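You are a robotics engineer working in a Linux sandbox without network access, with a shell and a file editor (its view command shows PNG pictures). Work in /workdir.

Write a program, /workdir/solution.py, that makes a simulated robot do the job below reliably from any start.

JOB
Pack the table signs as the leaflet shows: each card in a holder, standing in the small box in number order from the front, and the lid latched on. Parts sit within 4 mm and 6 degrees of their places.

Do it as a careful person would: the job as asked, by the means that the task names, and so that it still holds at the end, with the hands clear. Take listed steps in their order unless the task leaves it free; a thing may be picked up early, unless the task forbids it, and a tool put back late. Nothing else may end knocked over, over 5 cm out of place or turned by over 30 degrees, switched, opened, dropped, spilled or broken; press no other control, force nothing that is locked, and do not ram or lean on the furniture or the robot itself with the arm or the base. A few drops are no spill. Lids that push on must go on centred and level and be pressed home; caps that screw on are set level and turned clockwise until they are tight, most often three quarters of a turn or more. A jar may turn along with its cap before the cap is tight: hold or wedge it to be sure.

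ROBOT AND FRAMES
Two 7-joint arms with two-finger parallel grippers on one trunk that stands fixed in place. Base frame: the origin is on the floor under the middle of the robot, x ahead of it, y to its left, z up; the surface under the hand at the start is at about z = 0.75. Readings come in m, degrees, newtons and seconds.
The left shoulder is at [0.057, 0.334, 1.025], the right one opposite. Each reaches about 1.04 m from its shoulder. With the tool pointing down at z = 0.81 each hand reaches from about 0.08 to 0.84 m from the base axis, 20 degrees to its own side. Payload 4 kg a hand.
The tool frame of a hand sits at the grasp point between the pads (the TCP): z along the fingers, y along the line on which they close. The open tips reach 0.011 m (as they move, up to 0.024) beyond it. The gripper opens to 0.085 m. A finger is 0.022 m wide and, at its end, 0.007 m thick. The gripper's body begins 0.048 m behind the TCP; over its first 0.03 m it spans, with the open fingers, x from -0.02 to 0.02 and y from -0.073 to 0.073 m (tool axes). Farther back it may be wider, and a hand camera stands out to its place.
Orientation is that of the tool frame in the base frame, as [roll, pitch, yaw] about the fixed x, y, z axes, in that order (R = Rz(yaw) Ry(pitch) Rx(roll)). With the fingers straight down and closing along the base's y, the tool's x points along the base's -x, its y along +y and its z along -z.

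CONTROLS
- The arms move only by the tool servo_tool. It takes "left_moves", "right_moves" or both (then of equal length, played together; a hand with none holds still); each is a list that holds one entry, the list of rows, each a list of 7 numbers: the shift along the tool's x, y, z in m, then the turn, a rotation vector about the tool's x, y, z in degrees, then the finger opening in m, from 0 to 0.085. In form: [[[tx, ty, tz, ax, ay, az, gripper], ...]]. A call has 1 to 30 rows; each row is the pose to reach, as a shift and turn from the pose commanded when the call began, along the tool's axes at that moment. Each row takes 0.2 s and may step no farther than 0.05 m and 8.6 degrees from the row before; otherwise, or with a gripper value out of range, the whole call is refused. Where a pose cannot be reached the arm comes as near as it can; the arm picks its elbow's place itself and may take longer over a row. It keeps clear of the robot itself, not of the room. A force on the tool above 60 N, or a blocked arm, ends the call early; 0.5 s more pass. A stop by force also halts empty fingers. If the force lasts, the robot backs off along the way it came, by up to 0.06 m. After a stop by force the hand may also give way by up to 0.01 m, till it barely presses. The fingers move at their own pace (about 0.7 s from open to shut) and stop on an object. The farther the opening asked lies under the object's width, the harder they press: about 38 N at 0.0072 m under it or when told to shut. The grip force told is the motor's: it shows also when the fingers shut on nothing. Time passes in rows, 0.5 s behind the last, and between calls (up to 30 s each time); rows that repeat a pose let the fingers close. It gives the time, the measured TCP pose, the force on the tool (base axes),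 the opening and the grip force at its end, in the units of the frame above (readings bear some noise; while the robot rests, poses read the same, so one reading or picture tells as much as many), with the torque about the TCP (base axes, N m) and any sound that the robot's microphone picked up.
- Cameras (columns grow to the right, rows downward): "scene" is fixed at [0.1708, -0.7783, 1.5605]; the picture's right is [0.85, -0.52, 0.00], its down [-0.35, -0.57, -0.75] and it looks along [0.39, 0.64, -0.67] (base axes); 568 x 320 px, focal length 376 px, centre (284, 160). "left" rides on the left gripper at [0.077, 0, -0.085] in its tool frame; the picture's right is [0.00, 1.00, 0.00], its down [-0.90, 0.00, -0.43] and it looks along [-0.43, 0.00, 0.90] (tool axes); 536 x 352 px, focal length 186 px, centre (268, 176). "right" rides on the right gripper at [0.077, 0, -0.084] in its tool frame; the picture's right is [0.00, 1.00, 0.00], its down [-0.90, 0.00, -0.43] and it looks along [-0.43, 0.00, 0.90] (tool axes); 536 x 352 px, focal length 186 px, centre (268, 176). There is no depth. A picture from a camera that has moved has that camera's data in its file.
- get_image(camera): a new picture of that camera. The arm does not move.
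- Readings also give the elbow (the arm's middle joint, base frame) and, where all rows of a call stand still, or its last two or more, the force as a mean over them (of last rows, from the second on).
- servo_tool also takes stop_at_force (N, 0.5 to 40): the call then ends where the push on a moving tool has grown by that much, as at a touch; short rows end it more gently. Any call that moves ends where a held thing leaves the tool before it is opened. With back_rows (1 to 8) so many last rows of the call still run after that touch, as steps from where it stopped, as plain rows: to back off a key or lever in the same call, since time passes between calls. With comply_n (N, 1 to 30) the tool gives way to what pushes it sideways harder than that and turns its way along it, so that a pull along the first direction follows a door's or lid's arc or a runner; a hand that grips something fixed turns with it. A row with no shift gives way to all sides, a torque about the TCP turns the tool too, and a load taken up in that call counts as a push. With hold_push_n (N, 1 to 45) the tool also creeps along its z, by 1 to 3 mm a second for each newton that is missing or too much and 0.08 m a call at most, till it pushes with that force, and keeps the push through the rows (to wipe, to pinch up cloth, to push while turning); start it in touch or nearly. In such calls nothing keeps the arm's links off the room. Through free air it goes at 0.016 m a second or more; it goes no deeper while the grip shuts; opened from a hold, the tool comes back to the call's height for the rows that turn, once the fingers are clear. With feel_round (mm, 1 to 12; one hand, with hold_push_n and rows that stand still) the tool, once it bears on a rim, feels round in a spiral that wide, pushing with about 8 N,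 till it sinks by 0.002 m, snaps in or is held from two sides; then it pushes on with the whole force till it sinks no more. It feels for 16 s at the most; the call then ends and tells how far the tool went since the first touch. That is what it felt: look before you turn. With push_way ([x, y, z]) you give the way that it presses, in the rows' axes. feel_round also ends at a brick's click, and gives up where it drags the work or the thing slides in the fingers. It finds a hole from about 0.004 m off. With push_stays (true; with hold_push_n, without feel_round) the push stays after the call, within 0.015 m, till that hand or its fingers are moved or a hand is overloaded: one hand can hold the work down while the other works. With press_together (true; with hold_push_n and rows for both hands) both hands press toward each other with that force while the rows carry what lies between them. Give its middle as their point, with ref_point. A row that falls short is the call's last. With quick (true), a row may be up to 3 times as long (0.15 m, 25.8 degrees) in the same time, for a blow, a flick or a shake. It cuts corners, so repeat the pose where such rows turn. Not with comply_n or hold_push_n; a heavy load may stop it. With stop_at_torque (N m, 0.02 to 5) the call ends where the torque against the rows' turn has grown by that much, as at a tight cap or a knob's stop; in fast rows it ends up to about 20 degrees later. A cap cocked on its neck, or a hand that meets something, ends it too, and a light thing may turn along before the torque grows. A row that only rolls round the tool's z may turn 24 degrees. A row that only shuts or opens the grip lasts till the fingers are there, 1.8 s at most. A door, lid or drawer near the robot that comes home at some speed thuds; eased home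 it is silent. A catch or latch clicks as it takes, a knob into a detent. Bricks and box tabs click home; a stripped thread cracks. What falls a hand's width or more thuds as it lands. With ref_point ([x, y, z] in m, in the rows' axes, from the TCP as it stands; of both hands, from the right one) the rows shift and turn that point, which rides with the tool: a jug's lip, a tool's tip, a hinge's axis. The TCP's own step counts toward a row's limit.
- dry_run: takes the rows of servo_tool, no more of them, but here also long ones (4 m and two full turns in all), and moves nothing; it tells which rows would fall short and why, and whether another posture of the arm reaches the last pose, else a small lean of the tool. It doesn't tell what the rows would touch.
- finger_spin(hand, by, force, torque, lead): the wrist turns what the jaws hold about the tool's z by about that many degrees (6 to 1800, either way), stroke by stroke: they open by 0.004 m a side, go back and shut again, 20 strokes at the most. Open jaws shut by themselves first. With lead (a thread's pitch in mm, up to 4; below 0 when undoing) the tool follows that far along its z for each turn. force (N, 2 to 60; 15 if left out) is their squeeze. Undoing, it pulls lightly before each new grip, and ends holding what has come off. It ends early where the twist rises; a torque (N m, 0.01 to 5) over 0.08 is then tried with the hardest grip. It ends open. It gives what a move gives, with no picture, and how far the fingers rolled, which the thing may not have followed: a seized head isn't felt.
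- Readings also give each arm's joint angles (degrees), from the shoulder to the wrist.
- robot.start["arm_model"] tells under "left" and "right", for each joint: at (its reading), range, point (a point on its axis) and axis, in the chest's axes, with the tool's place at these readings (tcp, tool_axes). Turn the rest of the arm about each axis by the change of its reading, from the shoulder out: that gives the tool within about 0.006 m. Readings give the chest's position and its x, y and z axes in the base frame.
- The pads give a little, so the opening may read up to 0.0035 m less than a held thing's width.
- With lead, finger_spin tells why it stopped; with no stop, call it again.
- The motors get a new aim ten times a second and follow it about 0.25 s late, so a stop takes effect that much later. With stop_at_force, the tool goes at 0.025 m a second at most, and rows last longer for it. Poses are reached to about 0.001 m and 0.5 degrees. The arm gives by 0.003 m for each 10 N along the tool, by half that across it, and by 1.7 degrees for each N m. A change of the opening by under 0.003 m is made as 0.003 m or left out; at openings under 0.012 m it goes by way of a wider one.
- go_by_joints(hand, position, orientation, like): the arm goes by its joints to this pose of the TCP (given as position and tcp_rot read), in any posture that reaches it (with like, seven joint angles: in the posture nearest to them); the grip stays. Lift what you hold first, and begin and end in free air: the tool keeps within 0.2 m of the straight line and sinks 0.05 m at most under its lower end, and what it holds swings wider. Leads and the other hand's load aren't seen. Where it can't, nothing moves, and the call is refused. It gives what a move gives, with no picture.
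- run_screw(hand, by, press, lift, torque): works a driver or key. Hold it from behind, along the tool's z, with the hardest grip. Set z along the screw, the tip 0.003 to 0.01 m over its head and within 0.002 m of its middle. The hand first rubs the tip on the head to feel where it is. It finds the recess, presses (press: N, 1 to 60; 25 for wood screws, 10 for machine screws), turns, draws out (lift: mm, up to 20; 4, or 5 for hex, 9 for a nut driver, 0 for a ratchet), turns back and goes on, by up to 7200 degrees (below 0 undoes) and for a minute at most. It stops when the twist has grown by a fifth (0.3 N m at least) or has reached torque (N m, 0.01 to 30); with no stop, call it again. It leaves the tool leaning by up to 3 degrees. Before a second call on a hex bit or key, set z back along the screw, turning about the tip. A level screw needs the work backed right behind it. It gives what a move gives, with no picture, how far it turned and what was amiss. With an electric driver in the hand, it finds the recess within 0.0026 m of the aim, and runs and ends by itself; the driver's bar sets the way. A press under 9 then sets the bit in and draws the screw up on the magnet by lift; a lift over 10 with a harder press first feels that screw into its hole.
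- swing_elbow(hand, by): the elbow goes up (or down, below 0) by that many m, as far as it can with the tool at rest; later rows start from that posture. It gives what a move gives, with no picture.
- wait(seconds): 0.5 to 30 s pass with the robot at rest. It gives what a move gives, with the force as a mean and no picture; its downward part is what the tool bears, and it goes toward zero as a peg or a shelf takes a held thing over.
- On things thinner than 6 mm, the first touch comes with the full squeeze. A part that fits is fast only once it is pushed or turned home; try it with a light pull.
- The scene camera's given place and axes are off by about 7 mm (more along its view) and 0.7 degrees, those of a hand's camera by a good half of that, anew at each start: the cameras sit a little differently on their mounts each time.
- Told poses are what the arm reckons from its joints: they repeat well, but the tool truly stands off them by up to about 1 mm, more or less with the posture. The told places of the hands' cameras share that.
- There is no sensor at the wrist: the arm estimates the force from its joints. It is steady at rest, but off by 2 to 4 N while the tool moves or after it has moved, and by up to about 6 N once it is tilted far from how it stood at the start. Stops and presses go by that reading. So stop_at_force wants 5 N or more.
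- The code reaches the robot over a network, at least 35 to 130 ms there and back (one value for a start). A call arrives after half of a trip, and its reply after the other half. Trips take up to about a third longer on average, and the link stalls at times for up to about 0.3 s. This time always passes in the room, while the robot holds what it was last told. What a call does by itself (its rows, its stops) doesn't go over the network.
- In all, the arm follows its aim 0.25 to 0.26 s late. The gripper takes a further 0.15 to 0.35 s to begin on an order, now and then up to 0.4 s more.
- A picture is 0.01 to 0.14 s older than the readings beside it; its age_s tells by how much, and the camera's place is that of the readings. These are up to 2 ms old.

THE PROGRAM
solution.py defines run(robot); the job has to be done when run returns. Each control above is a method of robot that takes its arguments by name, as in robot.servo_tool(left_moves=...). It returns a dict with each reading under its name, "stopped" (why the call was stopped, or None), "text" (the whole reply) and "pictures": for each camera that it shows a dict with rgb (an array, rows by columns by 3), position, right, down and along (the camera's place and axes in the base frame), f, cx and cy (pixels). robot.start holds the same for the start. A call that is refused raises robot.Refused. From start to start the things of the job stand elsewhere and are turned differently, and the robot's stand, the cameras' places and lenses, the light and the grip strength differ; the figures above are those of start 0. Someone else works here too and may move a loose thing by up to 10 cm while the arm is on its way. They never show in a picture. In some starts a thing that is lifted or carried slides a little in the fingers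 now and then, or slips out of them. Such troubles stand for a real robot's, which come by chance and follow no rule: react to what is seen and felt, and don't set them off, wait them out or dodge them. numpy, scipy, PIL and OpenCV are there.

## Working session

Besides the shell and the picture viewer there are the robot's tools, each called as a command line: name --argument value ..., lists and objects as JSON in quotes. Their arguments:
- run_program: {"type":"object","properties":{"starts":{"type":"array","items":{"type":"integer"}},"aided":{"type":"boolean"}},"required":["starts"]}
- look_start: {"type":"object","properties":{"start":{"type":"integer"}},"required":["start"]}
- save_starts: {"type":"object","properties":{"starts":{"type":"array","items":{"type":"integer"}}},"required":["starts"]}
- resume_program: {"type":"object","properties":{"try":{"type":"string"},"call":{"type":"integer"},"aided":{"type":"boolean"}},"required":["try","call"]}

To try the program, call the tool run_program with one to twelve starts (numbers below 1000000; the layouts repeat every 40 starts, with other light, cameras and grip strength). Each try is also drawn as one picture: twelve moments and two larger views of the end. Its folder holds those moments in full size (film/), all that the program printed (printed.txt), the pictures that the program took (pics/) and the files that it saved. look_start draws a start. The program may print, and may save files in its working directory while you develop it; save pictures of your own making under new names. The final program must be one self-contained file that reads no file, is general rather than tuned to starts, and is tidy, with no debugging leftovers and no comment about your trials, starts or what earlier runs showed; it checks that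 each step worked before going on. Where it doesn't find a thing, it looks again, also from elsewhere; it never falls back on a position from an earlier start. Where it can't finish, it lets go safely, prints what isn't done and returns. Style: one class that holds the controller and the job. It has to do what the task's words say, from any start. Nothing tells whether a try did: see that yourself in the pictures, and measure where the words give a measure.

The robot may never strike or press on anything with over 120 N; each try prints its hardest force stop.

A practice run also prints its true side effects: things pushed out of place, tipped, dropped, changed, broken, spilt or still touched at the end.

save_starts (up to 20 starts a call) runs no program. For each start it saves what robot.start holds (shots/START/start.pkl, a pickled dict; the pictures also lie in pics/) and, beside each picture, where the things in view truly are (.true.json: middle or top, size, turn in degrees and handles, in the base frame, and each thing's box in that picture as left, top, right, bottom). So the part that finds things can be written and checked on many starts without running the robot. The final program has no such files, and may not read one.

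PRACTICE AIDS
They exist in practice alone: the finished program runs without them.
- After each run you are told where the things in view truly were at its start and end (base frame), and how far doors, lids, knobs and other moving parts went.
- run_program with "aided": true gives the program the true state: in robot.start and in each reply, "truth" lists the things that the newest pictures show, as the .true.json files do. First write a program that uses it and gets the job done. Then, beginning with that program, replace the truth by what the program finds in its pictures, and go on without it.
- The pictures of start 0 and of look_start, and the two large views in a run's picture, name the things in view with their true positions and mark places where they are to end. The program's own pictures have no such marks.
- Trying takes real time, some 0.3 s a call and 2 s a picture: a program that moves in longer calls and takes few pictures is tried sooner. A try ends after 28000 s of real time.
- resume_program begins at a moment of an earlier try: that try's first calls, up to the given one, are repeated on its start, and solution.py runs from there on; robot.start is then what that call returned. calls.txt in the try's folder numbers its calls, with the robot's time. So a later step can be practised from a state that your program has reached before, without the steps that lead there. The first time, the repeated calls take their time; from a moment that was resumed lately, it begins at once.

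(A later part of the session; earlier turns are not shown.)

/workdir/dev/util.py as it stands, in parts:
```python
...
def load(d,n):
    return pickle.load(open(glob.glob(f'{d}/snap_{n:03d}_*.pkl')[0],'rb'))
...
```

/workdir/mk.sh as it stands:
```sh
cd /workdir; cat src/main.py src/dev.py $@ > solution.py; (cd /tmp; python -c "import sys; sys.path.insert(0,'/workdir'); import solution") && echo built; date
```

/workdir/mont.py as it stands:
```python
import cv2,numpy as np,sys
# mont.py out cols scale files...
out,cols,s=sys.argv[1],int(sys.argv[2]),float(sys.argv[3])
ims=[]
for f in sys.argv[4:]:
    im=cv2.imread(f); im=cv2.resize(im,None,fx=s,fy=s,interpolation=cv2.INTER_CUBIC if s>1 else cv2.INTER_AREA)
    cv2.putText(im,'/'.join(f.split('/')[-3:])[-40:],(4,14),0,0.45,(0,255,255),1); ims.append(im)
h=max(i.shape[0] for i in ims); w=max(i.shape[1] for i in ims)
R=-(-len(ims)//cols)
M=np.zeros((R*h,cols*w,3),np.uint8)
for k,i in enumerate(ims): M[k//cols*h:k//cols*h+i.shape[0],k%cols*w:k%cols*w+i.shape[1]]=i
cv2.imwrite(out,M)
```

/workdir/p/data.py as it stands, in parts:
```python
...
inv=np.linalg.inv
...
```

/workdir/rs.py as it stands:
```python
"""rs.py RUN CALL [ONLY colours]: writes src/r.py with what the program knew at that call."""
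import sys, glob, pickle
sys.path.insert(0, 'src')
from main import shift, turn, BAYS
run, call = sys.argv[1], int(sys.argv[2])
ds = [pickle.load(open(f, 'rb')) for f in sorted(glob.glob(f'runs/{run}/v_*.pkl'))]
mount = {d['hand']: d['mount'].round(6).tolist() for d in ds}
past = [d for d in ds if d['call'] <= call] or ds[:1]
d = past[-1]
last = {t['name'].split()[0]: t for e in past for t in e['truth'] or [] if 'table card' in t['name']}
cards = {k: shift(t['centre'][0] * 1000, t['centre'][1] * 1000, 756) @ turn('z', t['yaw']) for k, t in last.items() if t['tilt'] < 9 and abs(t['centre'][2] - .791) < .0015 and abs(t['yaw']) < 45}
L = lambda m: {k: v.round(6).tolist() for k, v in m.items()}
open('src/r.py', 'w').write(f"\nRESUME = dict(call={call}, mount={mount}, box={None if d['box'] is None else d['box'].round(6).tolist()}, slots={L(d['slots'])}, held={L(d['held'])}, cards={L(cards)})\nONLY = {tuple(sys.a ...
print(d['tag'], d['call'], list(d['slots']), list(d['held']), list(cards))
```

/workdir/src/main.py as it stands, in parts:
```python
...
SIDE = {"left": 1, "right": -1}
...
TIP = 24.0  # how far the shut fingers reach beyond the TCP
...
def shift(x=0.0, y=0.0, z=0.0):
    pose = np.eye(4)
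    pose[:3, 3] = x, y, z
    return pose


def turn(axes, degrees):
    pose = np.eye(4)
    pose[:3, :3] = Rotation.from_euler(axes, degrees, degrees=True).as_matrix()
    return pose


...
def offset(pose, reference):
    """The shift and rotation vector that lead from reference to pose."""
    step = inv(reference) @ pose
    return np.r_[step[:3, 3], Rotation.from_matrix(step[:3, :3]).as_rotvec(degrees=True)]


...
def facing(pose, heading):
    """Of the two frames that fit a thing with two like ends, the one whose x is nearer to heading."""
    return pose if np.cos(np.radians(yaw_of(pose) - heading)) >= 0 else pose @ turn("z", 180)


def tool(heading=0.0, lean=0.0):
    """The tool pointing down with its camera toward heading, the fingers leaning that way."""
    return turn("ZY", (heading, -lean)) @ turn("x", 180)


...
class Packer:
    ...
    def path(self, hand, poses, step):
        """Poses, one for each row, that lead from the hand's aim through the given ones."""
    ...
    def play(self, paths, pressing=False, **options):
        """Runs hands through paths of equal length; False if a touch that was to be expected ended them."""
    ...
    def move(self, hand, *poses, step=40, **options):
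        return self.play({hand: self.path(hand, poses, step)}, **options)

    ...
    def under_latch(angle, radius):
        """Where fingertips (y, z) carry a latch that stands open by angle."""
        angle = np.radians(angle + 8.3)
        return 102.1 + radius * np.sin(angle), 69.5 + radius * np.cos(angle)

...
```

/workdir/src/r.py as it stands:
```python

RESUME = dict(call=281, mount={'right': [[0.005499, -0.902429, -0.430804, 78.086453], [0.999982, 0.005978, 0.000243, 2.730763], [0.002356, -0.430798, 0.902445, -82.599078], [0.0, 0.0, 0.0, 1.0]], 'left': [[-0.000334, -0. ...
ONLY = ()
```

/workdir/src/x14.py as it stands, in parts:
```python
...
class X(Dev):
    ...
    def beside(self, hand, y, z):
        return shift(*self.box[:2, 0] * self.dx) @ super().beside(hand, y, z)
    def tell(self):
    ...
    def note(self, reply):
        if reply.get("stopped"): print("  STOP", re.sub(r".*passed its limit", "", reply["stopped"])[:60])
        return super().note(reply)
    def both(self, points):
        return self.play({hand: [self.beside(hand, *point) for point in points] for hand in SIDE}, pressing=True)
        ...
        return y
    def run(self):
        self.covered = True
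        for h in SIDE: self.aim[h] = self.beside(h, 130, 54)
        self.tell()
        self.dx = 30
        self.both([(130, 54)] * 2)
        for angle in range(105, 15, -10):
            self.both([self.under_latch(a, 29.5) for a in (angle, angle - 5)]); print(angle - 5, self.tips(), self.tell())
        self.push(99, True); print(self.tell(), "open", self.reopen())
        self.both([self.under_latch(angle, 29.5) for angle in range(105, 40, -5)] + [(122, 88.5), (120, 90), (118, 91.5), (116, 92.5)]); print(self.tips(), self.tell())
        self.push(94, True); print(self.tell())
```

View /workdir/v/a.png

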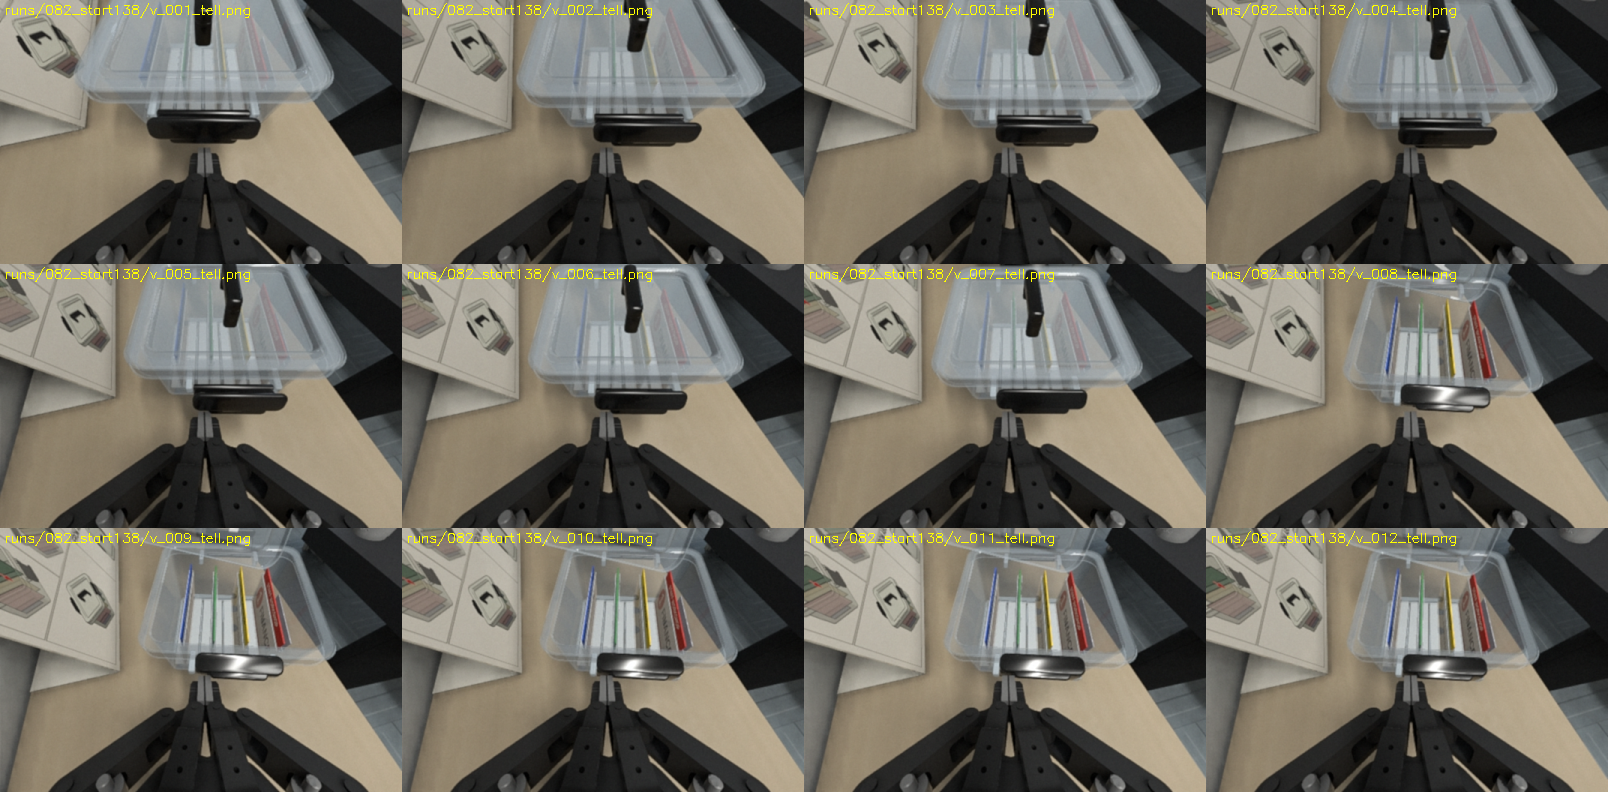

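```bash
cd /workdir; python - <<'E'
s=open('src/x14.py').read()
s=s[:s.index('    def run(self):')]
open('src/x14.py','w').write(s)
open('src/x15.py','w').write('''
    def lid(self):
        T = self.state["truth"]
        return " ".join(f"{t['centre']} y{t['yaw']} t{t['tilt']}" for t in T if "lid w" in t["name"] or "small clear" in t["name"])
    def run(self):
        self.covered = True
        for h in SIDE: self.aim[h] = self.beside(h, 130, 54)
        print(self.tell(), self.lid())
        self.note(self.robot.wait(seconds=30)); print("waited", self.tell(), self.lid())
        for hand in ("right", "left"):
            self.play({hand: [self.beside(hand, *self.under_latch(a, 29.5)) for a in range(105, 84, -5)]}, pressing=True)
            for a in range(82, 42, -3):
                self.play({hand: [self.beside(hand, *self.under_latch(a, 29.5))]}, pressing=True); s = self.tell(); print(hand[0], a, s, self.lid() if "<" in s else "", end="; ")
            self.play({hand: [self.beside(hand, *self.under_latch(a, 29.5)) for a in range(45, 106, 10)]}, pressing=True)
            print()
''')
E
sh mk.sh src/r.py src/x14.py src/x15.py
```

```text
built
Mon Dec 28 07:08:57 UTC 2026
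```

resume_program --try "075_start138" --call 286 --aided true

```text
start 138: the program ran to its end; ended at 560 s after 63 calls; force stops 0; side effects: none; picture: runs/083_start138/film.png
truly, at the start (base frame, m): small clear box middle [0.609, -0.097, 0.797], turned -105.0 degrees; lid with the black handle middle [0.619, -0.389, 0.769], turned 112.0 degrees; acrylic sign holder middle [0.516, 0.153, 0.781], turned -76.0 degrees; red table card middle [0.754, 0.319, 0.791], turned -11.0 degrees; acrylic sign holder middle [0.601, 0.153, 0.781], turned -86.0 degrees; yellow table card middle [0.743, 0.26, 0.791], turned -11.0 degrees; acrylic sign holder middle [0.677, 0.129, 0.781], turned -95.0 degrees; green table card middle [0.759, 0.349, 0.791], turned -11.0 degrees; acrylic sign holder middle [0.808, 0.084, 0.781], turned -70.0 degrees; blue table card middle [0.748, 0.286, 0.791], turned -11.0 degrees; marker pack middle [0.565, 0.435, 0.759], turned -3.0 degrees; right latch of the small box middle [0.58, -0.207, 0.81], turned to 158.0 degrees (shut 0.0, open 158.0); left latch of the small box middle [0.639, 0.012, 0.81], turned to 158.0 degrees (shut 0.0, open 158.0); red timer middle [0.715, 0.435, 0.759], turned -95.0 degrees; card rack middle [0.751, 0.303, 0.76], turned -11.0 degrees; brown kit box inner wall middle [0.64, 0.531, 0.751], turned to -0.0 degrees (shut 90.0, open 0.0)
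truly, at the end (base frame, m): small clear box middle [0.608, -0.101, 0.797], turned -104.0 degrees; lid with the black handle middle [0.6, -0.093, 0.864], turned 71.0 degrees; acrylic sign holder middle [0.587, -0.097, 0.785], turned -104.0 degrees; red table card middle [0.548, -0.087, 0.793], turned -104.0 degrees; acrylic sign holder middle [0.666, -0.116, 0.785], turned -104.0 degrees; yellow table card middle [0.587, -0.098, 0.793], turned -104.0 degrees; acrylic sign holder middle [0.548, -0.087, 0.785], turned -104.0 degrees; green table card middle [0.626, -0.107, 0.793], turned -104.0 degrees; acrylic sign holder middle [0.627, -0.107, 0.785], turned -104.0 degrees; blue table card middle [0.666, -0.116, 0.793], turned -104.0 degrees; right latch of the small box middle [0.58, -0.214, 0.837], turned to 35.3 degrees (shut 0.0, open 158.0); left latch of the small box middle [0.636, 0.012, 0.836], turned to 37.4 degrees (shut 0.0, open 158.0); table sign leaflet middle [0.858, -0.266, 0.895], turned -90.0 degrees; card rack middle [0.753, 0.309, 0.76], turned -11.0 degrees; red timer middle [0.715, 0.435, 0.759], turned -95.0 degrees; marker pack middle [0.565, 0.435, 0.759], turned -3.0 degrees
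truly, parts that move: right latch of the small box turns from 0 (shut) to 158 (open) degrees: 158 at the start, 33.1 to 158 on the way, 35.3 at the end; left latch of the small box turns from 0 (shut) to 158 (open) degrees: 158 at the start, 37.4 to 158 on the way, 37.4 at the end; brown kit box inner wall turns from 90 (shut) to 0 (open) degrees: -0 at the start, -0 to -0 on the way, -0 at the end
64/66 [0.609, -0.097, 0.797] y-105.0 t0 [0.609, -0.099, 0.85] y75.0 t0
waited 64/66 [0.609, -0.097, 0.797] y-105.0 t0 [0.609, -0.099, 0.85] y75.0 t0
r 82 64/66 ; r 79 64/66 ; r 76 64/66 ; r 73 64/65<0,0,1;1> [0.609, -0.097, 0.798] y-105.0 t0 [0.609, -0.099, 0.851] y75.0 t0; r 70 64/63 ; r 67 64/58 ; r 64 64/55 ; r 61 64/52 ; r 58 64/50 ; r 55 64/46 ; r 52 64/43 ; r 49 64/39 ; r 46 64/36 ; r 43 64/33 ; 
l 82 64/33<0,0,-1;1> [0.609, -0.097, 0.797] y-105.0 t0 [0.609, -0.099, 0.85] y75.0 t0; l 79 64/33 ; l 76 64/33 ; l 73 64/33<0,0,1;1> [0.609, -0.097, 0.798] y-105.0 t0 [0.609, -0.099, 0.851] y75.0 t0; l 70 60/33 ; l 67 60/35<0,-3,-1;1> [0.609, -0.1, 0.797] y-105.0 t0 [0.609, -0.101, 0.85] y74.0 t0; l 64 59/35<0,0,1;1> [0.609, -0.1, 0.798] y-105.0 t0 [0.609, -0.101, 0.851] y74.0 t0; l 61 55/34<-3,-1,-1;10> [0.606, -0.101, 0.797] y-105.0 t0 [0.61, -0.101, 0.86] y75.0 t5; l 58 55/34<0,0,1;10> [0.606, -0.101, 0.798] y-105.0 t0 [0.606, -0.103, 0.851] y75.0 t0; l 55 51/34<0,0,-1;1> [0.606, -0.101, 0.797] y-105.0 t0 [0.606, -0.103, 0.85] y75.0 t0; l 52 50/34<0,0,1;1> [0.606, -0.101, 0.798] y-105.0 t0 [0.606, -0.103, 0.851] y75.0 t0; l 49 44/35<1,1,0;3> [0.607, -0.1, 0.798] y-104.0 t0 [0.607, -0.101, 0.851] y77.0 t0; l 46 40/35 ; l 43 37/35<1,-1,-1;14> [0.608, -0.101, 0.797] y-104.0 t0 [0.6, -0.093, 0.864] y71.0 t3; 
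t 560.3 calls 344 pictures 30
```

```bash
cd /workdir; awk 'NR%2==1' runs/083_start138/joints.txt | cut -c1-120 | sed -n '1,40p'; python - <<'E'
import pickle
s=pickle.load(open('shots/0/start.pkl','rb'))
print([ (j['range']) for j in s['arm_model']['left']['joints']] if 'joints' in s['arm_model']['left'] else s['arm_model']['left'].keys())
E
```

```text
282 tell
284 tell
286 run [-14  79 -55  55   5  64  96] [-55  76 -70 100  27  35  70]
288 run [-14  79 -55  55   5  64  96] [-55  75 -70 100  27  35  70]
290 run [-14  79 -55  55   5  64  96] [-55  75 -70 100  27  35  70]
292 run [-14  79 -55  55   5  64  96] [-55  75 -70 100  27  35  70]
294 run [-14  79 -55  55   5  64  96] [-55  75 -70 100  27  35  70]
296 run [-14  79 -55  55   5  64  96] [-55  75 -70 100  27  35  69]
298 run [-14  79 -55  55   5  64  96] [-55  75 -70 100  27  35  69]
300 run [-14  79 -55  55   5  64  96] [-55  74 -70 100  27  35  69]
302 run [-14  79 -55  55   5  64  96] [-55  74 -70 100  27  36  69]
304 run [-14  79 -55  55   5  64  96] [-55  74 -71 100  27  36  69]
306 run [-14  79 -55  55   5  64  96] [-55  74 -71 100  26  36  69]
308 run [-14  79 -55  55   5  64  96] [-55  74 -71 100  26  36  69]
310 run [-14  79 -55  55   5  64  96] [-55  74 -71 100  26  36  69]
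312 run [-14  79 -55  55   5  64  96] [-55  74 -71 100  26  36  69]
314 run [-14  79 -55  55   5  64  96] [-55  77 -69 100  28  34  70]
316 run [-15  77 -56  55   5  66  95] [-55  76 -69 100  28  34  70]
318 run [-15  77 -56  55   5  66  95] [-55  76 -69 100  28  34  70]
320 run [-15  77 -56  55   4  66  95] [-55  76 -69 100  28  34  70]
322 run [-14  77 -56  55   4  66  95] [-55  76 -69 100  28  34  70]
324 run [-15  77 -56  55   4  66  94] [-55  76 -69 100  28  34  70]
326 run [-15  77 -56  55   4  66  94] [-55  76 -69 100  28  34  70]
328 run [-14  76 -56  55   4  66  94] [-55  76 -69 100  28  34  70]
330 run [-14  76 -56  55   4  66  94] [-55  76 -69 100  28  34  70]
332 run [-14  76 -56  55   4  66  94] [-55  76 -69 100  28  34  70]
334 run [-14  76 -56  55   4  66  94] [-55  76 -69 100  28  34  70]
336 run [-14  76 -56  55   4  66  94] [-55  76 -69 100  28  34  70]
338 run [-14  76 -56  55   4  66  94] [-55  76 -69 100  28  34  70]
340 run [-14  76 -56  55   4  66  94] [-55  76 -69 100  28  34  70]
342 run [-14  76 -56  55   4  66  94] [-55  76 -69 100  28  34  70]
344 run [-14  78 -55  55   5  65  95] [-55  76 -69 100  28  34  70]
dict_keys(['at', 'range', 'point', 'axis', 'slides', 'tcp', 'tool_axes'])
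```

```bash
cd /workdir; cat > src/x15.py <<'E'
    head, lean, roll = 0, 50, 0
    def beside(self, hand, y, z):
        return self.box @ shift(self.dx, y * SIDE[hand], z) @ tool((self.head - 90) * SIDE[hand], self.lean) @ turn("z", self.roll) @ shift(-11, 0, -TIP)
    def one(self, hand, points):
        self.move(hand, self.beside(hand, *points[0]), step=10, pressing=True)
        self.play({hand: [self.beside(hand, *p) for p in points]}, pressing=True)
    def swing(self, hand):
        self.one(hand, [(150, 60), (140, 58), (130, 56)] + [self.under_latch(a, 29.5) for a in range(105, 76, -5)])
        out = []
        for a in range(73, 42, -6):
            self.one(hand, [self.under_latch(b, 29.5) for b in (a, a - 3)]); out.append(self.tell())
        self.one(hand, [self.under_latch(a, 29.5) for a in range(45, 86, 10)] + [(140, 70), (150, 75)])
        self.head, self.lean, self.roll, self.dx = 0, 50, 0, 0
        self.one(hand, [(150, 80), (145, 95), (135, 96), (130, 92), (129, 88), (129.5, 85), (130, 82), (130.5, 80), (131, 78), (131.5, 76), (140, 84), (155, 95), (160, 75)])
        out.append("open " + self.tell())
        if "<" in "".join(out): self.box = self.truebox
        return " ".join(out).replace("<0,0,1;1>", "").replace("<0,0,-1;1>", "")
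    def run(self):
        self.covered = True
        for h in SIDE: self.aim[h] = self.beside(h, 130, 54)
        self.tell()
        for v in VARIANTS:
            self.opening["left"] = v.pop("gap", 0)
            self.__dict__.update(v)
            print(v, self.opening["left"], self.swing("left"))
VARIANTS = [dict(head=15), dict(head=-15), dict(roll=15), dict(lean=35), dict(lean=62), dict(gap=20), dict(), dict()]
E
sh mk.sh src/r.py src/x14.py src/x15.py
```

```text
built
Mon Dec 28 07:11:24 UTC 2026
```

resume_program --try "075_start138" --call 286 --aided true

```text
start 138: the program ran to its end; ended at 676 s after 201 calls; force stops 0; side effects: sign lid is still touched; picture: runs/084_start138/film.png
truly, at the start (base frame, m): small clear box middle [0.609, -0.097, 0.797], turned -105.0 degrees; lid with the black handle middle [0.619, -0.389, 0.769], turned 112.0 degrees; acrylic sign holder middle [0.516, 0.153, 0.781], turned -76.0 degrees; red table card middle [0.754, 0.319, 0.791], turned -11.0 degrees; acrylic sign holder middle [0.601, 0.153, 0.781], turned -86.0 degrees; yellow table card middle [0.743, 0.26, 0.791], turned -11.0 degrees; acrylic sign holder middle [0.677, 0.129, 0.781], turned -95.0 degrees; green table card middle [0.759, 0.349, 0.791], turned -11.0 degrees; acrylic sign holder middle [0.808, 0.084, 0.781], turned -70.0 degrees; blue table card middle [0.748, 0.286, 0.791], turned -11.0 degrees; marker pack middle [0.565, 0.435, 0.759], turned -3.0 degrees; right latch of the small box middle [0.58, -0.207, 0.81], turned to 158.0 degrees (shut 0.0, open 158.0); left latch of the small box middle [0.639, 0.012, 0.81], turned to 158.0 degrees (shut 0.0, open 158.0); red timer middle [0.715, 0.435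, 0.759], turned -95.0 degrees; card rack middle [0.751, 0.303, 0.76], turned -11.0 degrees; brown kit box inner wall middle [0.64, 0.531, 0.751], turned to -0.0 degrees (shut 90.0, open 0.0)
truly, at the end (base frame, m): small clear box middle [0.61, -0.094, 0.797], turned -105.0 degrees; lid with the black handle middle [0.685, -0.322, 0.811], turned -99.0 degrees; acrylic sign holder middle [0.59, -0.087, 0.785], turned -105.0 degrees; red table card middle [0.55, -0.079, 0.793], turned -105.0 degrees; acrylic sign holder middle [0.669, -0.11, 0.785], turned -106.0 degrees; yellow table card middle [0.59, -0.087, 0.793], turned -105.0 degrees; acrylic sign holder middle [0.551, -0.078, 0.785], turned -105.0 degrees; green table card middle [0.629, -0.099, 0.793], turned -105.0 degrees; acrylic sign holder middle [0.629, -0.098, 0.785], turned -105.0 degrees; blue table card middle [0.668, -0.111, 0.793], turned -106.0 degrees; right latch of the small box middle [0.578, -0.212, 0.83], turned to 70.0 degrees (shut 0.0, open 158.0); left latch of the small box middle [0.639, 0.015, 0.838], turned to 22.1 degrees (shut 0.0, open 158.0); card rack middle [0.753, 0.309, 0.76], turned -11.0 degrees; table sign leaflet middle [0.862, -0.265, 0.895], turned -91.0 degrees; red timer middle [0.715, 0.435, 0.759], turned -95.0 degrees; marker pack middle [0.565, 0.435, 0.759], turned -3.0 degrees
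truly, parts that move: right latch of the small box turns from 0 (shut) to 158 (open) degrees: 158 at the start, 65.9 to 158 on the way, 70 at the end; left latch of the small box turns from 0 (shut) to 158 (open) degrees: 158 at the start, 22 to 158 on the way, 22.1 at the end; brown kit box inner wall turns from 90 (shut) to 0 (open) degrees: -0 at the start, -0 to -0 on the way, -0 at the end
  thud one call 286
{'head': 15} 0 39/70<1,3,0;196> 39/70 39/70 35/70 28/70 22/70 open 22/70<0,0,-1;3>
{'head': -15} 0 22/70 22/70 22/70 22/70 22/70 22/70 open 22/70<0,0,0;9>
{'roll': 15} 0 22/70<0,0,0;4> 22/70 22/70 22/70 22/70 22/70 open 22/70<0,0,0;6>
{'lean': 35} 0 22/70<0,0,0;3> 22/70 22/70 22/70 22/70 22/70 open 22/70
{'lean': 62} 0 22/70 22/70 22/70 22/70 22/70 22/70 open 22/70
{} 20 22/70 22/70 22/70 22/70 22/70 22/70 open 22/70
{} 0 22/70 22/70 22/70 22/70 22/70 22/70 open 22/70
{} 0 22/70 22/70 22/70 22/70 22/70 22/70 open 22/70
t 676.0 calls 482 pictures 57
```

```bash
cd /workdir; sed -i 's/^VARIANTS = .*/VARIANTS = [dict(gap=16), dict(gap=16), dict(gap=16), dict(gap=16), dict(gap=16), dict(), dict()]/' src/x15.py; sh mk.sh src/r.py src/x14.py src/x15.py
```

```text
built
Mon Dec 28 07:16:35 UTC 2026
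```

resume_program --try "075_start138" --call 286 --aided true

```text
start 138: the program ran to its end; ended at 652 s after 176 calls; force stops 0; side effects: sign lid on the floor; picture: runs/085_start138/film.png
truly, at the start (base frame, m): small clear box middle [0.609, -0.097, 0.797], turned -105.0 degrees; lid with the black handle middle [0.619, -0.389, 0.769], turned 112.0 degrees; acrylic sign holder middle [0.516, 0.153, 0.781], turned -76.0 degrees; red table card middle [0.754, 0.319, 0.791], turned -11.0 degrees; acrylic sign holder middle [0.601, 0.153, 0.781], turned -86.0 degrees; yellow table card middle [0.743, 0.26, 0.791], turned -11.0 degrees; acrylic sign holder middle [0.677, 0.129, 0.781], turned -95.0 degrees; green table card middle [0.759, 0.349, 0.791], turned -11.0 degrees; acrylic sign holder middle [0.808, 0.084, 0.781], turned -70.0 degrees; blue table card middle [0.748, 0.286, 0.791], turned -11.0 degrees; marker pack middle [0.565, 0.435, 0.759], turned -3.0 degrees; right latch of the small box middle [0.58, -0.207, 0.81], turned to 158.0 degrees (shut 0.0, open 158.0); left latch of the small box middle [0.639, 0.012, 0.81], turned to 158.0 degrees (shut 0.0, open 158.0); red timer middle [0.715, 0.435, 0.759], turned -95.0 degrees; card rack middle [0.751, 0.303, 0.76], turned -11.0 degrees; brown kit box inner wall middle [0.64, 0.531, 0.751], turned to -0.0 degrees (shut 90.0, open 0.0)
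truly, at the end (base frame, m): small clear box middle [0.609, -0.098, 0.797], turned -105.0 degrees; acrylic sign holder middle [0.589, -0.093, 0.785], turned -104.0 degrees; red table card middle [0.55, -0.081, 0.793], turned -105.0 degrees; acrylic sign holder middle [0.669, -0.114, 0.785], turned -105.0 degrees; yellow table card middle [0.589, -0.094, 0.793], turned -105.0 degrees; acrylic sign holder middle [0.55, -0.082, 0.785], turned -105.0 degrees; green table card middle [0.629, -0.101, 0.793], turned -105.0 degrees; acrylic sign holder middle [0.629, -0.102, 0.785], turned -105.0 degrees; blue table card middle [0.669, -0.115, 0.793], turned -105.0 degrees; right latch of the small box middle [0.578, -0.216, 0.83], turned to 69.7 degrees (shut 0.0, open 158.0); left latch of the small box middle [0.639, 0.013, 0.838], turned to 30.3 degrees (shut 0.0, open 158.0); card rack middle [0.753, 0.309, 0.76], turned -11.0 degrees; table sign leaflet middle [0.863, -0.264, 0.895], turned -89.0 degrees; red timer middle [0.715, 0.435, 0.759], turned -95.0 degrees; marker pack middle [0.565, 0.435, 0.759], turned -3.0 degrees
truly, parts that move: right latch of the small box turns from 0 (shut) to 158 (open) degrees: 158 at the start, 65.9 to 158 on the way, 69.7 at the end; left latch of the small box turns from 0 (shut) to 158 (open) degrees: 158 at the start, 30.3 to 158 on the way, 30.3 at the end; brown kit box inner wall turns from 90 (shut) to 0 (open) degrees: -0 at the start, -0 to -0 on the way, -0 at the end
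  thud one call 286
  thud one call 288
{} 16 45/70<0,-1,0;468> 45/70<0,0,0;746> 45/70<0,0,0;2> 42/70 38/70 31/70 open 31/70
{} 16 31/70 31/70 31/70 31/70 31/70 30/70 open 30/70
{} 16 30/70 30/70 30/70 30/70 30/70 30/70 open 30/70
{} 16 30/70 30/70 30/70 30/70 30/70 30/70 open 30/70
{} 16 30/70 30/70 30/70 30/70 30/70 30/70 open 30/70
{} 0 30/70 30/70 30/70 30/70 30/70 30/70 open 30/70
{} 0 30/70 30/70 30/70 30/70 30/70 30/70 open 30/70
t 652.3 calls 457 pictures 50
```

```bash
cd /workdir; grep -l "does not sit" runs/*/printed.txt | tr '\n' ' '; echo; grep -l "thud shut_latches" runs/*/printed.txt | tr '\n' ' '; echo; grep -l "shut_latches \['heard: click" runs/*/log.txt | wc -l; cd p; cat > j2.py <<'E'
from h import *
for d in sorted(glob.glob('/workdir/runs/0[67]*')):
    fs=sorted(glob.glob(d+'/v_*.pkl'))
    put=[i for i,f in enumerate(fs) if 'put_lid_on' in f]; ls=[i for i,f in enumerate(fs) if 'lid_seated' in f]
    if not put or not ls or ls[-1]<put[-1]: continue
    def st(f):
        T=pickle.load(open(f,'rb'))['truth']
        b=[t for t in T if 'small clear' in t['name']][0]; l=[t for t in T if 'lid w' in t['name']][0]
        B=facing(shift(*np.multiply(b['centre'],1000))@turn('z',b['yaw']+90),0)
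        return B,(inv(B)@np.r_[np.multiply(l['centre'],1000),1])[:3]-(0,0,53),(l['yaw']-b['yaw']+90)%180-90
    try: a=st(fs[min(i for i in ls if i>put[-1])]); b=st(fs[ls[-1]])
    except Exception as e: continue
    o=offset(b[0],a[0])
    print(os.path.basename(d)[:3],os.path.basename(d)[9:],'lid',a[1].round().astype(int),int(a[2]),'jolt',o[[0,1,5]].round().astype(int),'STOP' if 'passed its limit' in open(d+'/log.txt').read() else '',end=' | ')
E
python j2.py | tr -s ' '
```

```text
runs/034_start0/printed.txt 

46
072 3 lid [ 0 -1 0] 0 jolt [ 1 -2 -1] | 073 120 lid [ 0 -1 0] 0 jolt [ 1 -2 0] | 073 121 lid [-1 -1 0] 0 jolt [ 2 -1 -1] STOP | 073 122 lid [ 0 -2 0] 0 jolt [4 0 0] STOP | 073 123 lid [ 0 -1 0] 0 jolt [ 1 -1 0] | 073 124 lid [-1 -1 0] 0 jolt [ 1 -3 0] | 073 126 lid [-2 0 0] 0 jolt [ 1 -2 -1] | 073 127 lid [-1 0 0] 0 jolt [ 0 -1 0] | 073 129 lid [ 0 -1 0] 0 jolt [ 1 -1 0] | 073 130 lid [ 0 -1 0] 0 jolt [ 1 -1 0] | 073 131 lid [0 0 0] 0 jolt [ 2 -9 0] | 074 125 lid [ 1 -1 0] 0 jolt [ 5 -2 -1] STOP | 074 128 lid [1 0 0] 0 jolt [6 1 0] STOP | 074 132 lid [-1 -2 0] 0 jolt [ 0 -3 1] | 074 133 lid [0 0 0] 0 jolt [ 1 -1 0] | 074 134 lid [ 0 -1 0] 0 jolt [ 0 -3 -1] | 074 135 lid [ 1 -1 0] 0 jolt [ 0 -1 0] | 074 136 lid [-1 -1 0] 0 jolt [ 2 0 -1] | 074 137 lid [ 0 -1 0] 0 jolt [ 0 -2 0] | 074 138 lid [ 1 -2 0] 0 jolt [2 0 0] STOP | 074 139 lid [-1 0 0] 0 jolt [ 4 -2 2] | 074 140 lid [ 1 -1 0] 0 jolt [-1 -4 -1] | 074 141 lid [ 0 -2 0] 0 jolt [-4 -2 -1] | 
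```

```bash
cd /workdir; for r in 073_start131 074_start141 074_start132 074_start140 074_start139; do echo $r $(grep -m1 shut_latches runs/$r/joints.txt | cut -d' ' -f1); done; cat > src/x16.py <<'E'
    def run(self):
        self.covered = True
        for h in SIDE: self.aim[h] = self.beside(h, 130, 54)
        self.tell()
        for hand in ("left", "right"):
            self.play({hand: [self.beside(hand, *self.under_latch(a, 29.5)) for a in range(105, 84, -5)]}, pressing=True)
            out = []
            for a in range(76, 42, -3):
                self.play({hand: [self.beside(hand, *self.under_latch(a, 29.5))]}, pressing=True); out.append(self.tell())
            self.play({hand: [self.beside(hand, *self.under_latch(a, 29.5)) for a in range(45, 106, 10)]}, pressing=True)
            print(hand, " ".join(out).replace("<0,0,1;1>", "").replace("<0,0,-1;1>", ""))
E
python rs.py 073_start131 $(grep -m1 shut_latches runs/073_start131/joints.txt | cut -d' ' -f1); sh mk.sh src/r.py src/x14.py src/x16.py
```

```text
073_start131 321
074_start141 424
074_start132 253
074_start140 297
074_start139 318
see_latch 320 ['blue', 'red', 'yellow', 'green'] [] []
built
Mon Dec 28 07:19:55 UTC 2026
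```

resume_program --try "073_start131" --call 321 --aided true

```text
start 131: the program ran to its end; ended at 606 s after 53 calls; force stops 0; side effects: none; picture: runs/086_start131/film.png
truly, at the start (base frame, m): small clear box middle [0.671, -0.1, 0.797], turned -82.0 degrees; lid with the black handle middle [0.686, -0.395, 0.769], turned 18.0 degrees; acrylic sign holder middle [0.543, 0.168, 0.781], turned -93.0 degrees; red table card middle [0.657, 0.337, 0.791], turned 6.0 degrees; acrylic sign holder middle [0.641, 0.119, 0.781], turned -102.0 degrees; yellow table card middle [0.663, 0.278, 0.791], turned 6.0 degrees; acrylic sign holder middle [0.715, 0.162, 0.781], turned -87.0 degrees; green table card middle [0.654, 0.367, 0.791], turned 6.0 degrees; acrylic sign holder middle [0.899, 0.064, 0.781], turned -61.0 degrees; blue table card middle [0.66, 0.304, 0.791], turned 6.0 degrees; marker pack middle [0.615, 0.435, 0.759], turned -3.0 degrees; card rack middle [0.659, 0.32, 0.76], turned 6.0 degrees; red timer middle [0.765, 0.435, 0.759], turned -95.0 degrees; brown kit box inner wall middle [0.69, 0.531, 0.751], turned to -0.0 degrees (shut 90.0, open 0.0); brown kit box left front ear middle [0.567, 0.591, 0.751], turned to -0.0 degrees (shut 90.0, open 0.0); brown kit box wall top middle [0.69, 0.56, 0.751], turned to -0.0 degrees (shut 90.0, open 0.0)
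truly, at the end (base frame, m): small clear box middle [0.67, -0.101, 0.797], turned -81.0 degrees; lid with the black handle middle [0.735, -0.353, 0.769], turned -90.0 degrees; acrylic sign holder middle [0.65, -0.104, 0.785], turned -82.0 degrees; red table card middle [0.61, -0.111, 0.793], turned -81.0 degrees; acrylic sign holder middle [0.731, -0.092, 0.785], turned -81.0 degrees; yellow table card middle [0.65, -0.104, 0.793], turned -82.0 degrees; acrylic sign holder middle [0.61, -0.111, 0.785], turned -81.0 degrees; green table card middle [0.69, -0.096, 0.793], turned -81.0 degrees; acrylic sign holder middle [0.69, -0.097, 0.785], turned -81.0 degrees; blue table card middle [0.731, -0.093, 0.793], turned -81.0 degrees; left latch of the small box middle [0.653, 0.013, 0.838], turned to 29.9 degrees (shut 0.0, open 158.0); right latch of the small box middle [0.688, -0.216, 0.837], turned to 33.7 degrees (shut 0.0, open 158.0); table sign leaflet middle [0.915, -0.289, 0.895], turned -90.0 degrees; card rack middle [0.657, 0.331, 0.76], turned 5.0 degrees; marker pack middle [0.615, 0.435, 0.759], turned -3.0 degrees; red timer middle [0.765, 0.435, 0.759], turned -95.0 degrees
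truly, parts that move: brown kit box inner wall turns from 90 (shut) to 0 (open) degrees: -0 at the start, -0 to -0 on the way, -0 at the end; brown kit box left front ear turns from 90 (shut) to 0 (open) degrees: -0 at the start, -0 to -0 on the way, -0 at the end; brown kit box wall top turns from 90 (shut) to 0 (open) degrees: -0 at the start, -0 to -0 on the way, -0 at the end; right latch of the small box turns from 0 (shut) to 158 (open) degrees: 158 at the start, 33.7 to 158 on the way, 33.7 at the end; left latch of the small box turns from 0 (shut) to 158 (open) degrees: 158 at the start, 29.9 to 158 on the way, 29.9 at the end; brown kit box left side turns from 90 (shut) to 0 (open) degrees: 0 at the start, 0 to 0 on the way, 0 at the end; brown kit box front wall turns from 90 (shut) to 0 (open) degrees: -0 at the start, -0 to -0 on the way, -0 at the end
left 63/66 60/66 57/66 56/66<-1,-1,-1;93> 55/69<0,0,1;158> 49/69<0,0,0;53> 48/69 44/69 40/69 38/69 34/69 30/69
right 30/68 30/64 30/62 30/57 30/56 30/53 30/49 30/45 30/43 30/38 30/38 30/34
t 605.5 calls 374 pictures 25
```

```bash
cd /workdir; python mont.py v/a.png 3 1 $(ls runs/086_start131/v_0*.png | sed -n '3,8p'); python - <<'E'
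import pickle,glob
for f in sorted(glob.glob('/workdir/runs/086_start131/v_*.pkl'))[2:9]:
    d=pickle.load(open(f,'rb'))
    print(d['call'],[(t['centre'],t['yaw'],t['tilt']) for t in d['truth'] if 'lid w' in t['name'] or 'small clear' in t['name']])
E
sed -n '322,340p' runs/086_start131/calls.txt | tr '\n' ';'
```

```text
327 [([0.671, -0.1, 0.798], -82.0, 0), ([0.671, -0.1, 0.851], 98.0, 0)]
329 [([0.671, -0.1, 0.798], -82.0, 0), ([0.671, -0.1, 0.851], 98.0, 0)]
331 [([0.67, -0.101, 0.797], -81.0, 0), ([0.722, -0.194, 0.943], 38.0, 78)]
333 [([0.67, -0.101, 0.798], -81.0, 0), ([0.778, -0.352, 0.822], -90.0, 30)]
335 [([0.67, -0.101, 0.798], -81.0, 0), ([0.735, -0.353, 0.769], -90.0, 0)]
337 [([0.67, -0.101, 0.798], -81.0, 0), ([0.735, -0.353, 0.769], -90.0, 0)]
339 [([0.67, -0.101, 0.798], -81.0, 0), ([0.735, -0.353, 0.769], -90.0, 0)]
322 576.9 s get_image;323 578.6 s servo_tool;324 579.4 s servo_tool;325 579.4 s get_image;326 580.3 s servo_tool;327 580.3 s get_image;328 581.1 s servo_tool;329 581.2 s get_image;330 582.0 s servo_tool;331 582.1 s get_image;332 582.9 s servo_tool;333 583.0 s get_image;334 583.8 s servo_tool;335 583.9 s get_image;336 584.7 s servo_tool;337 584.8 s get_image;338 585.6 s servo_tool;339 585.6 s get_image;340 586.5 s servo_tool;
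```

View /workdir/v/a.png

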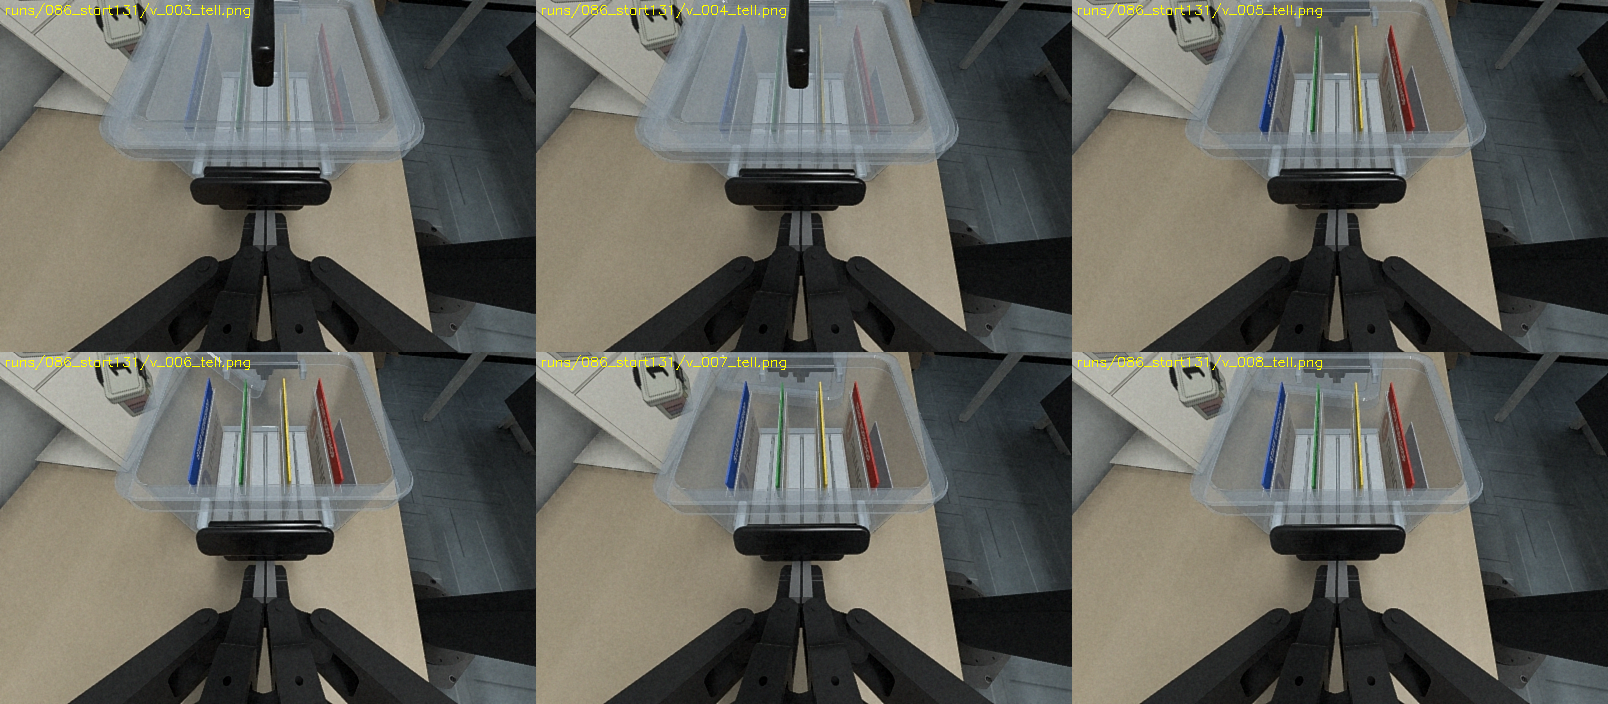

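```bash
cd /workdir; cat > src/x17.py <<'E'
    def shut_latches(self):
        self.both([(170, 90), (155, 72), (140, 60), (130, 54), (130, 54)])
        self.tell()
        for hand in ("left", "right"):
            self.play({hand: [self.beside(hand, *self.under_latch(a, 29.5)) for a in range(105, 84, -5)]}, pressing=True)
            out = []
            for a in range(76, 42, -3):
                self.play({hand: [self.beside(hand, *self.under_latch(a, 29.5))]}, pressing=True); out.append(self.tell())
            self.play({hand: [self.beside(hand, *self.under_latch(a, 29.5)) for a in range(45, 106, 10)]}, pressing=True)
            print(hand, " ".join(out).replace("<0,0,1;1>", "").replace("<0,0,-1;1>", ""))
        raise KeyboardInterrupt
    def steps(self):
        return list(super().steps())[8:]
E
sh mk.sh src/x14.py src/x17.py
```

```text
built
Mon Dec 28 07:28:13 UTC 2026
```

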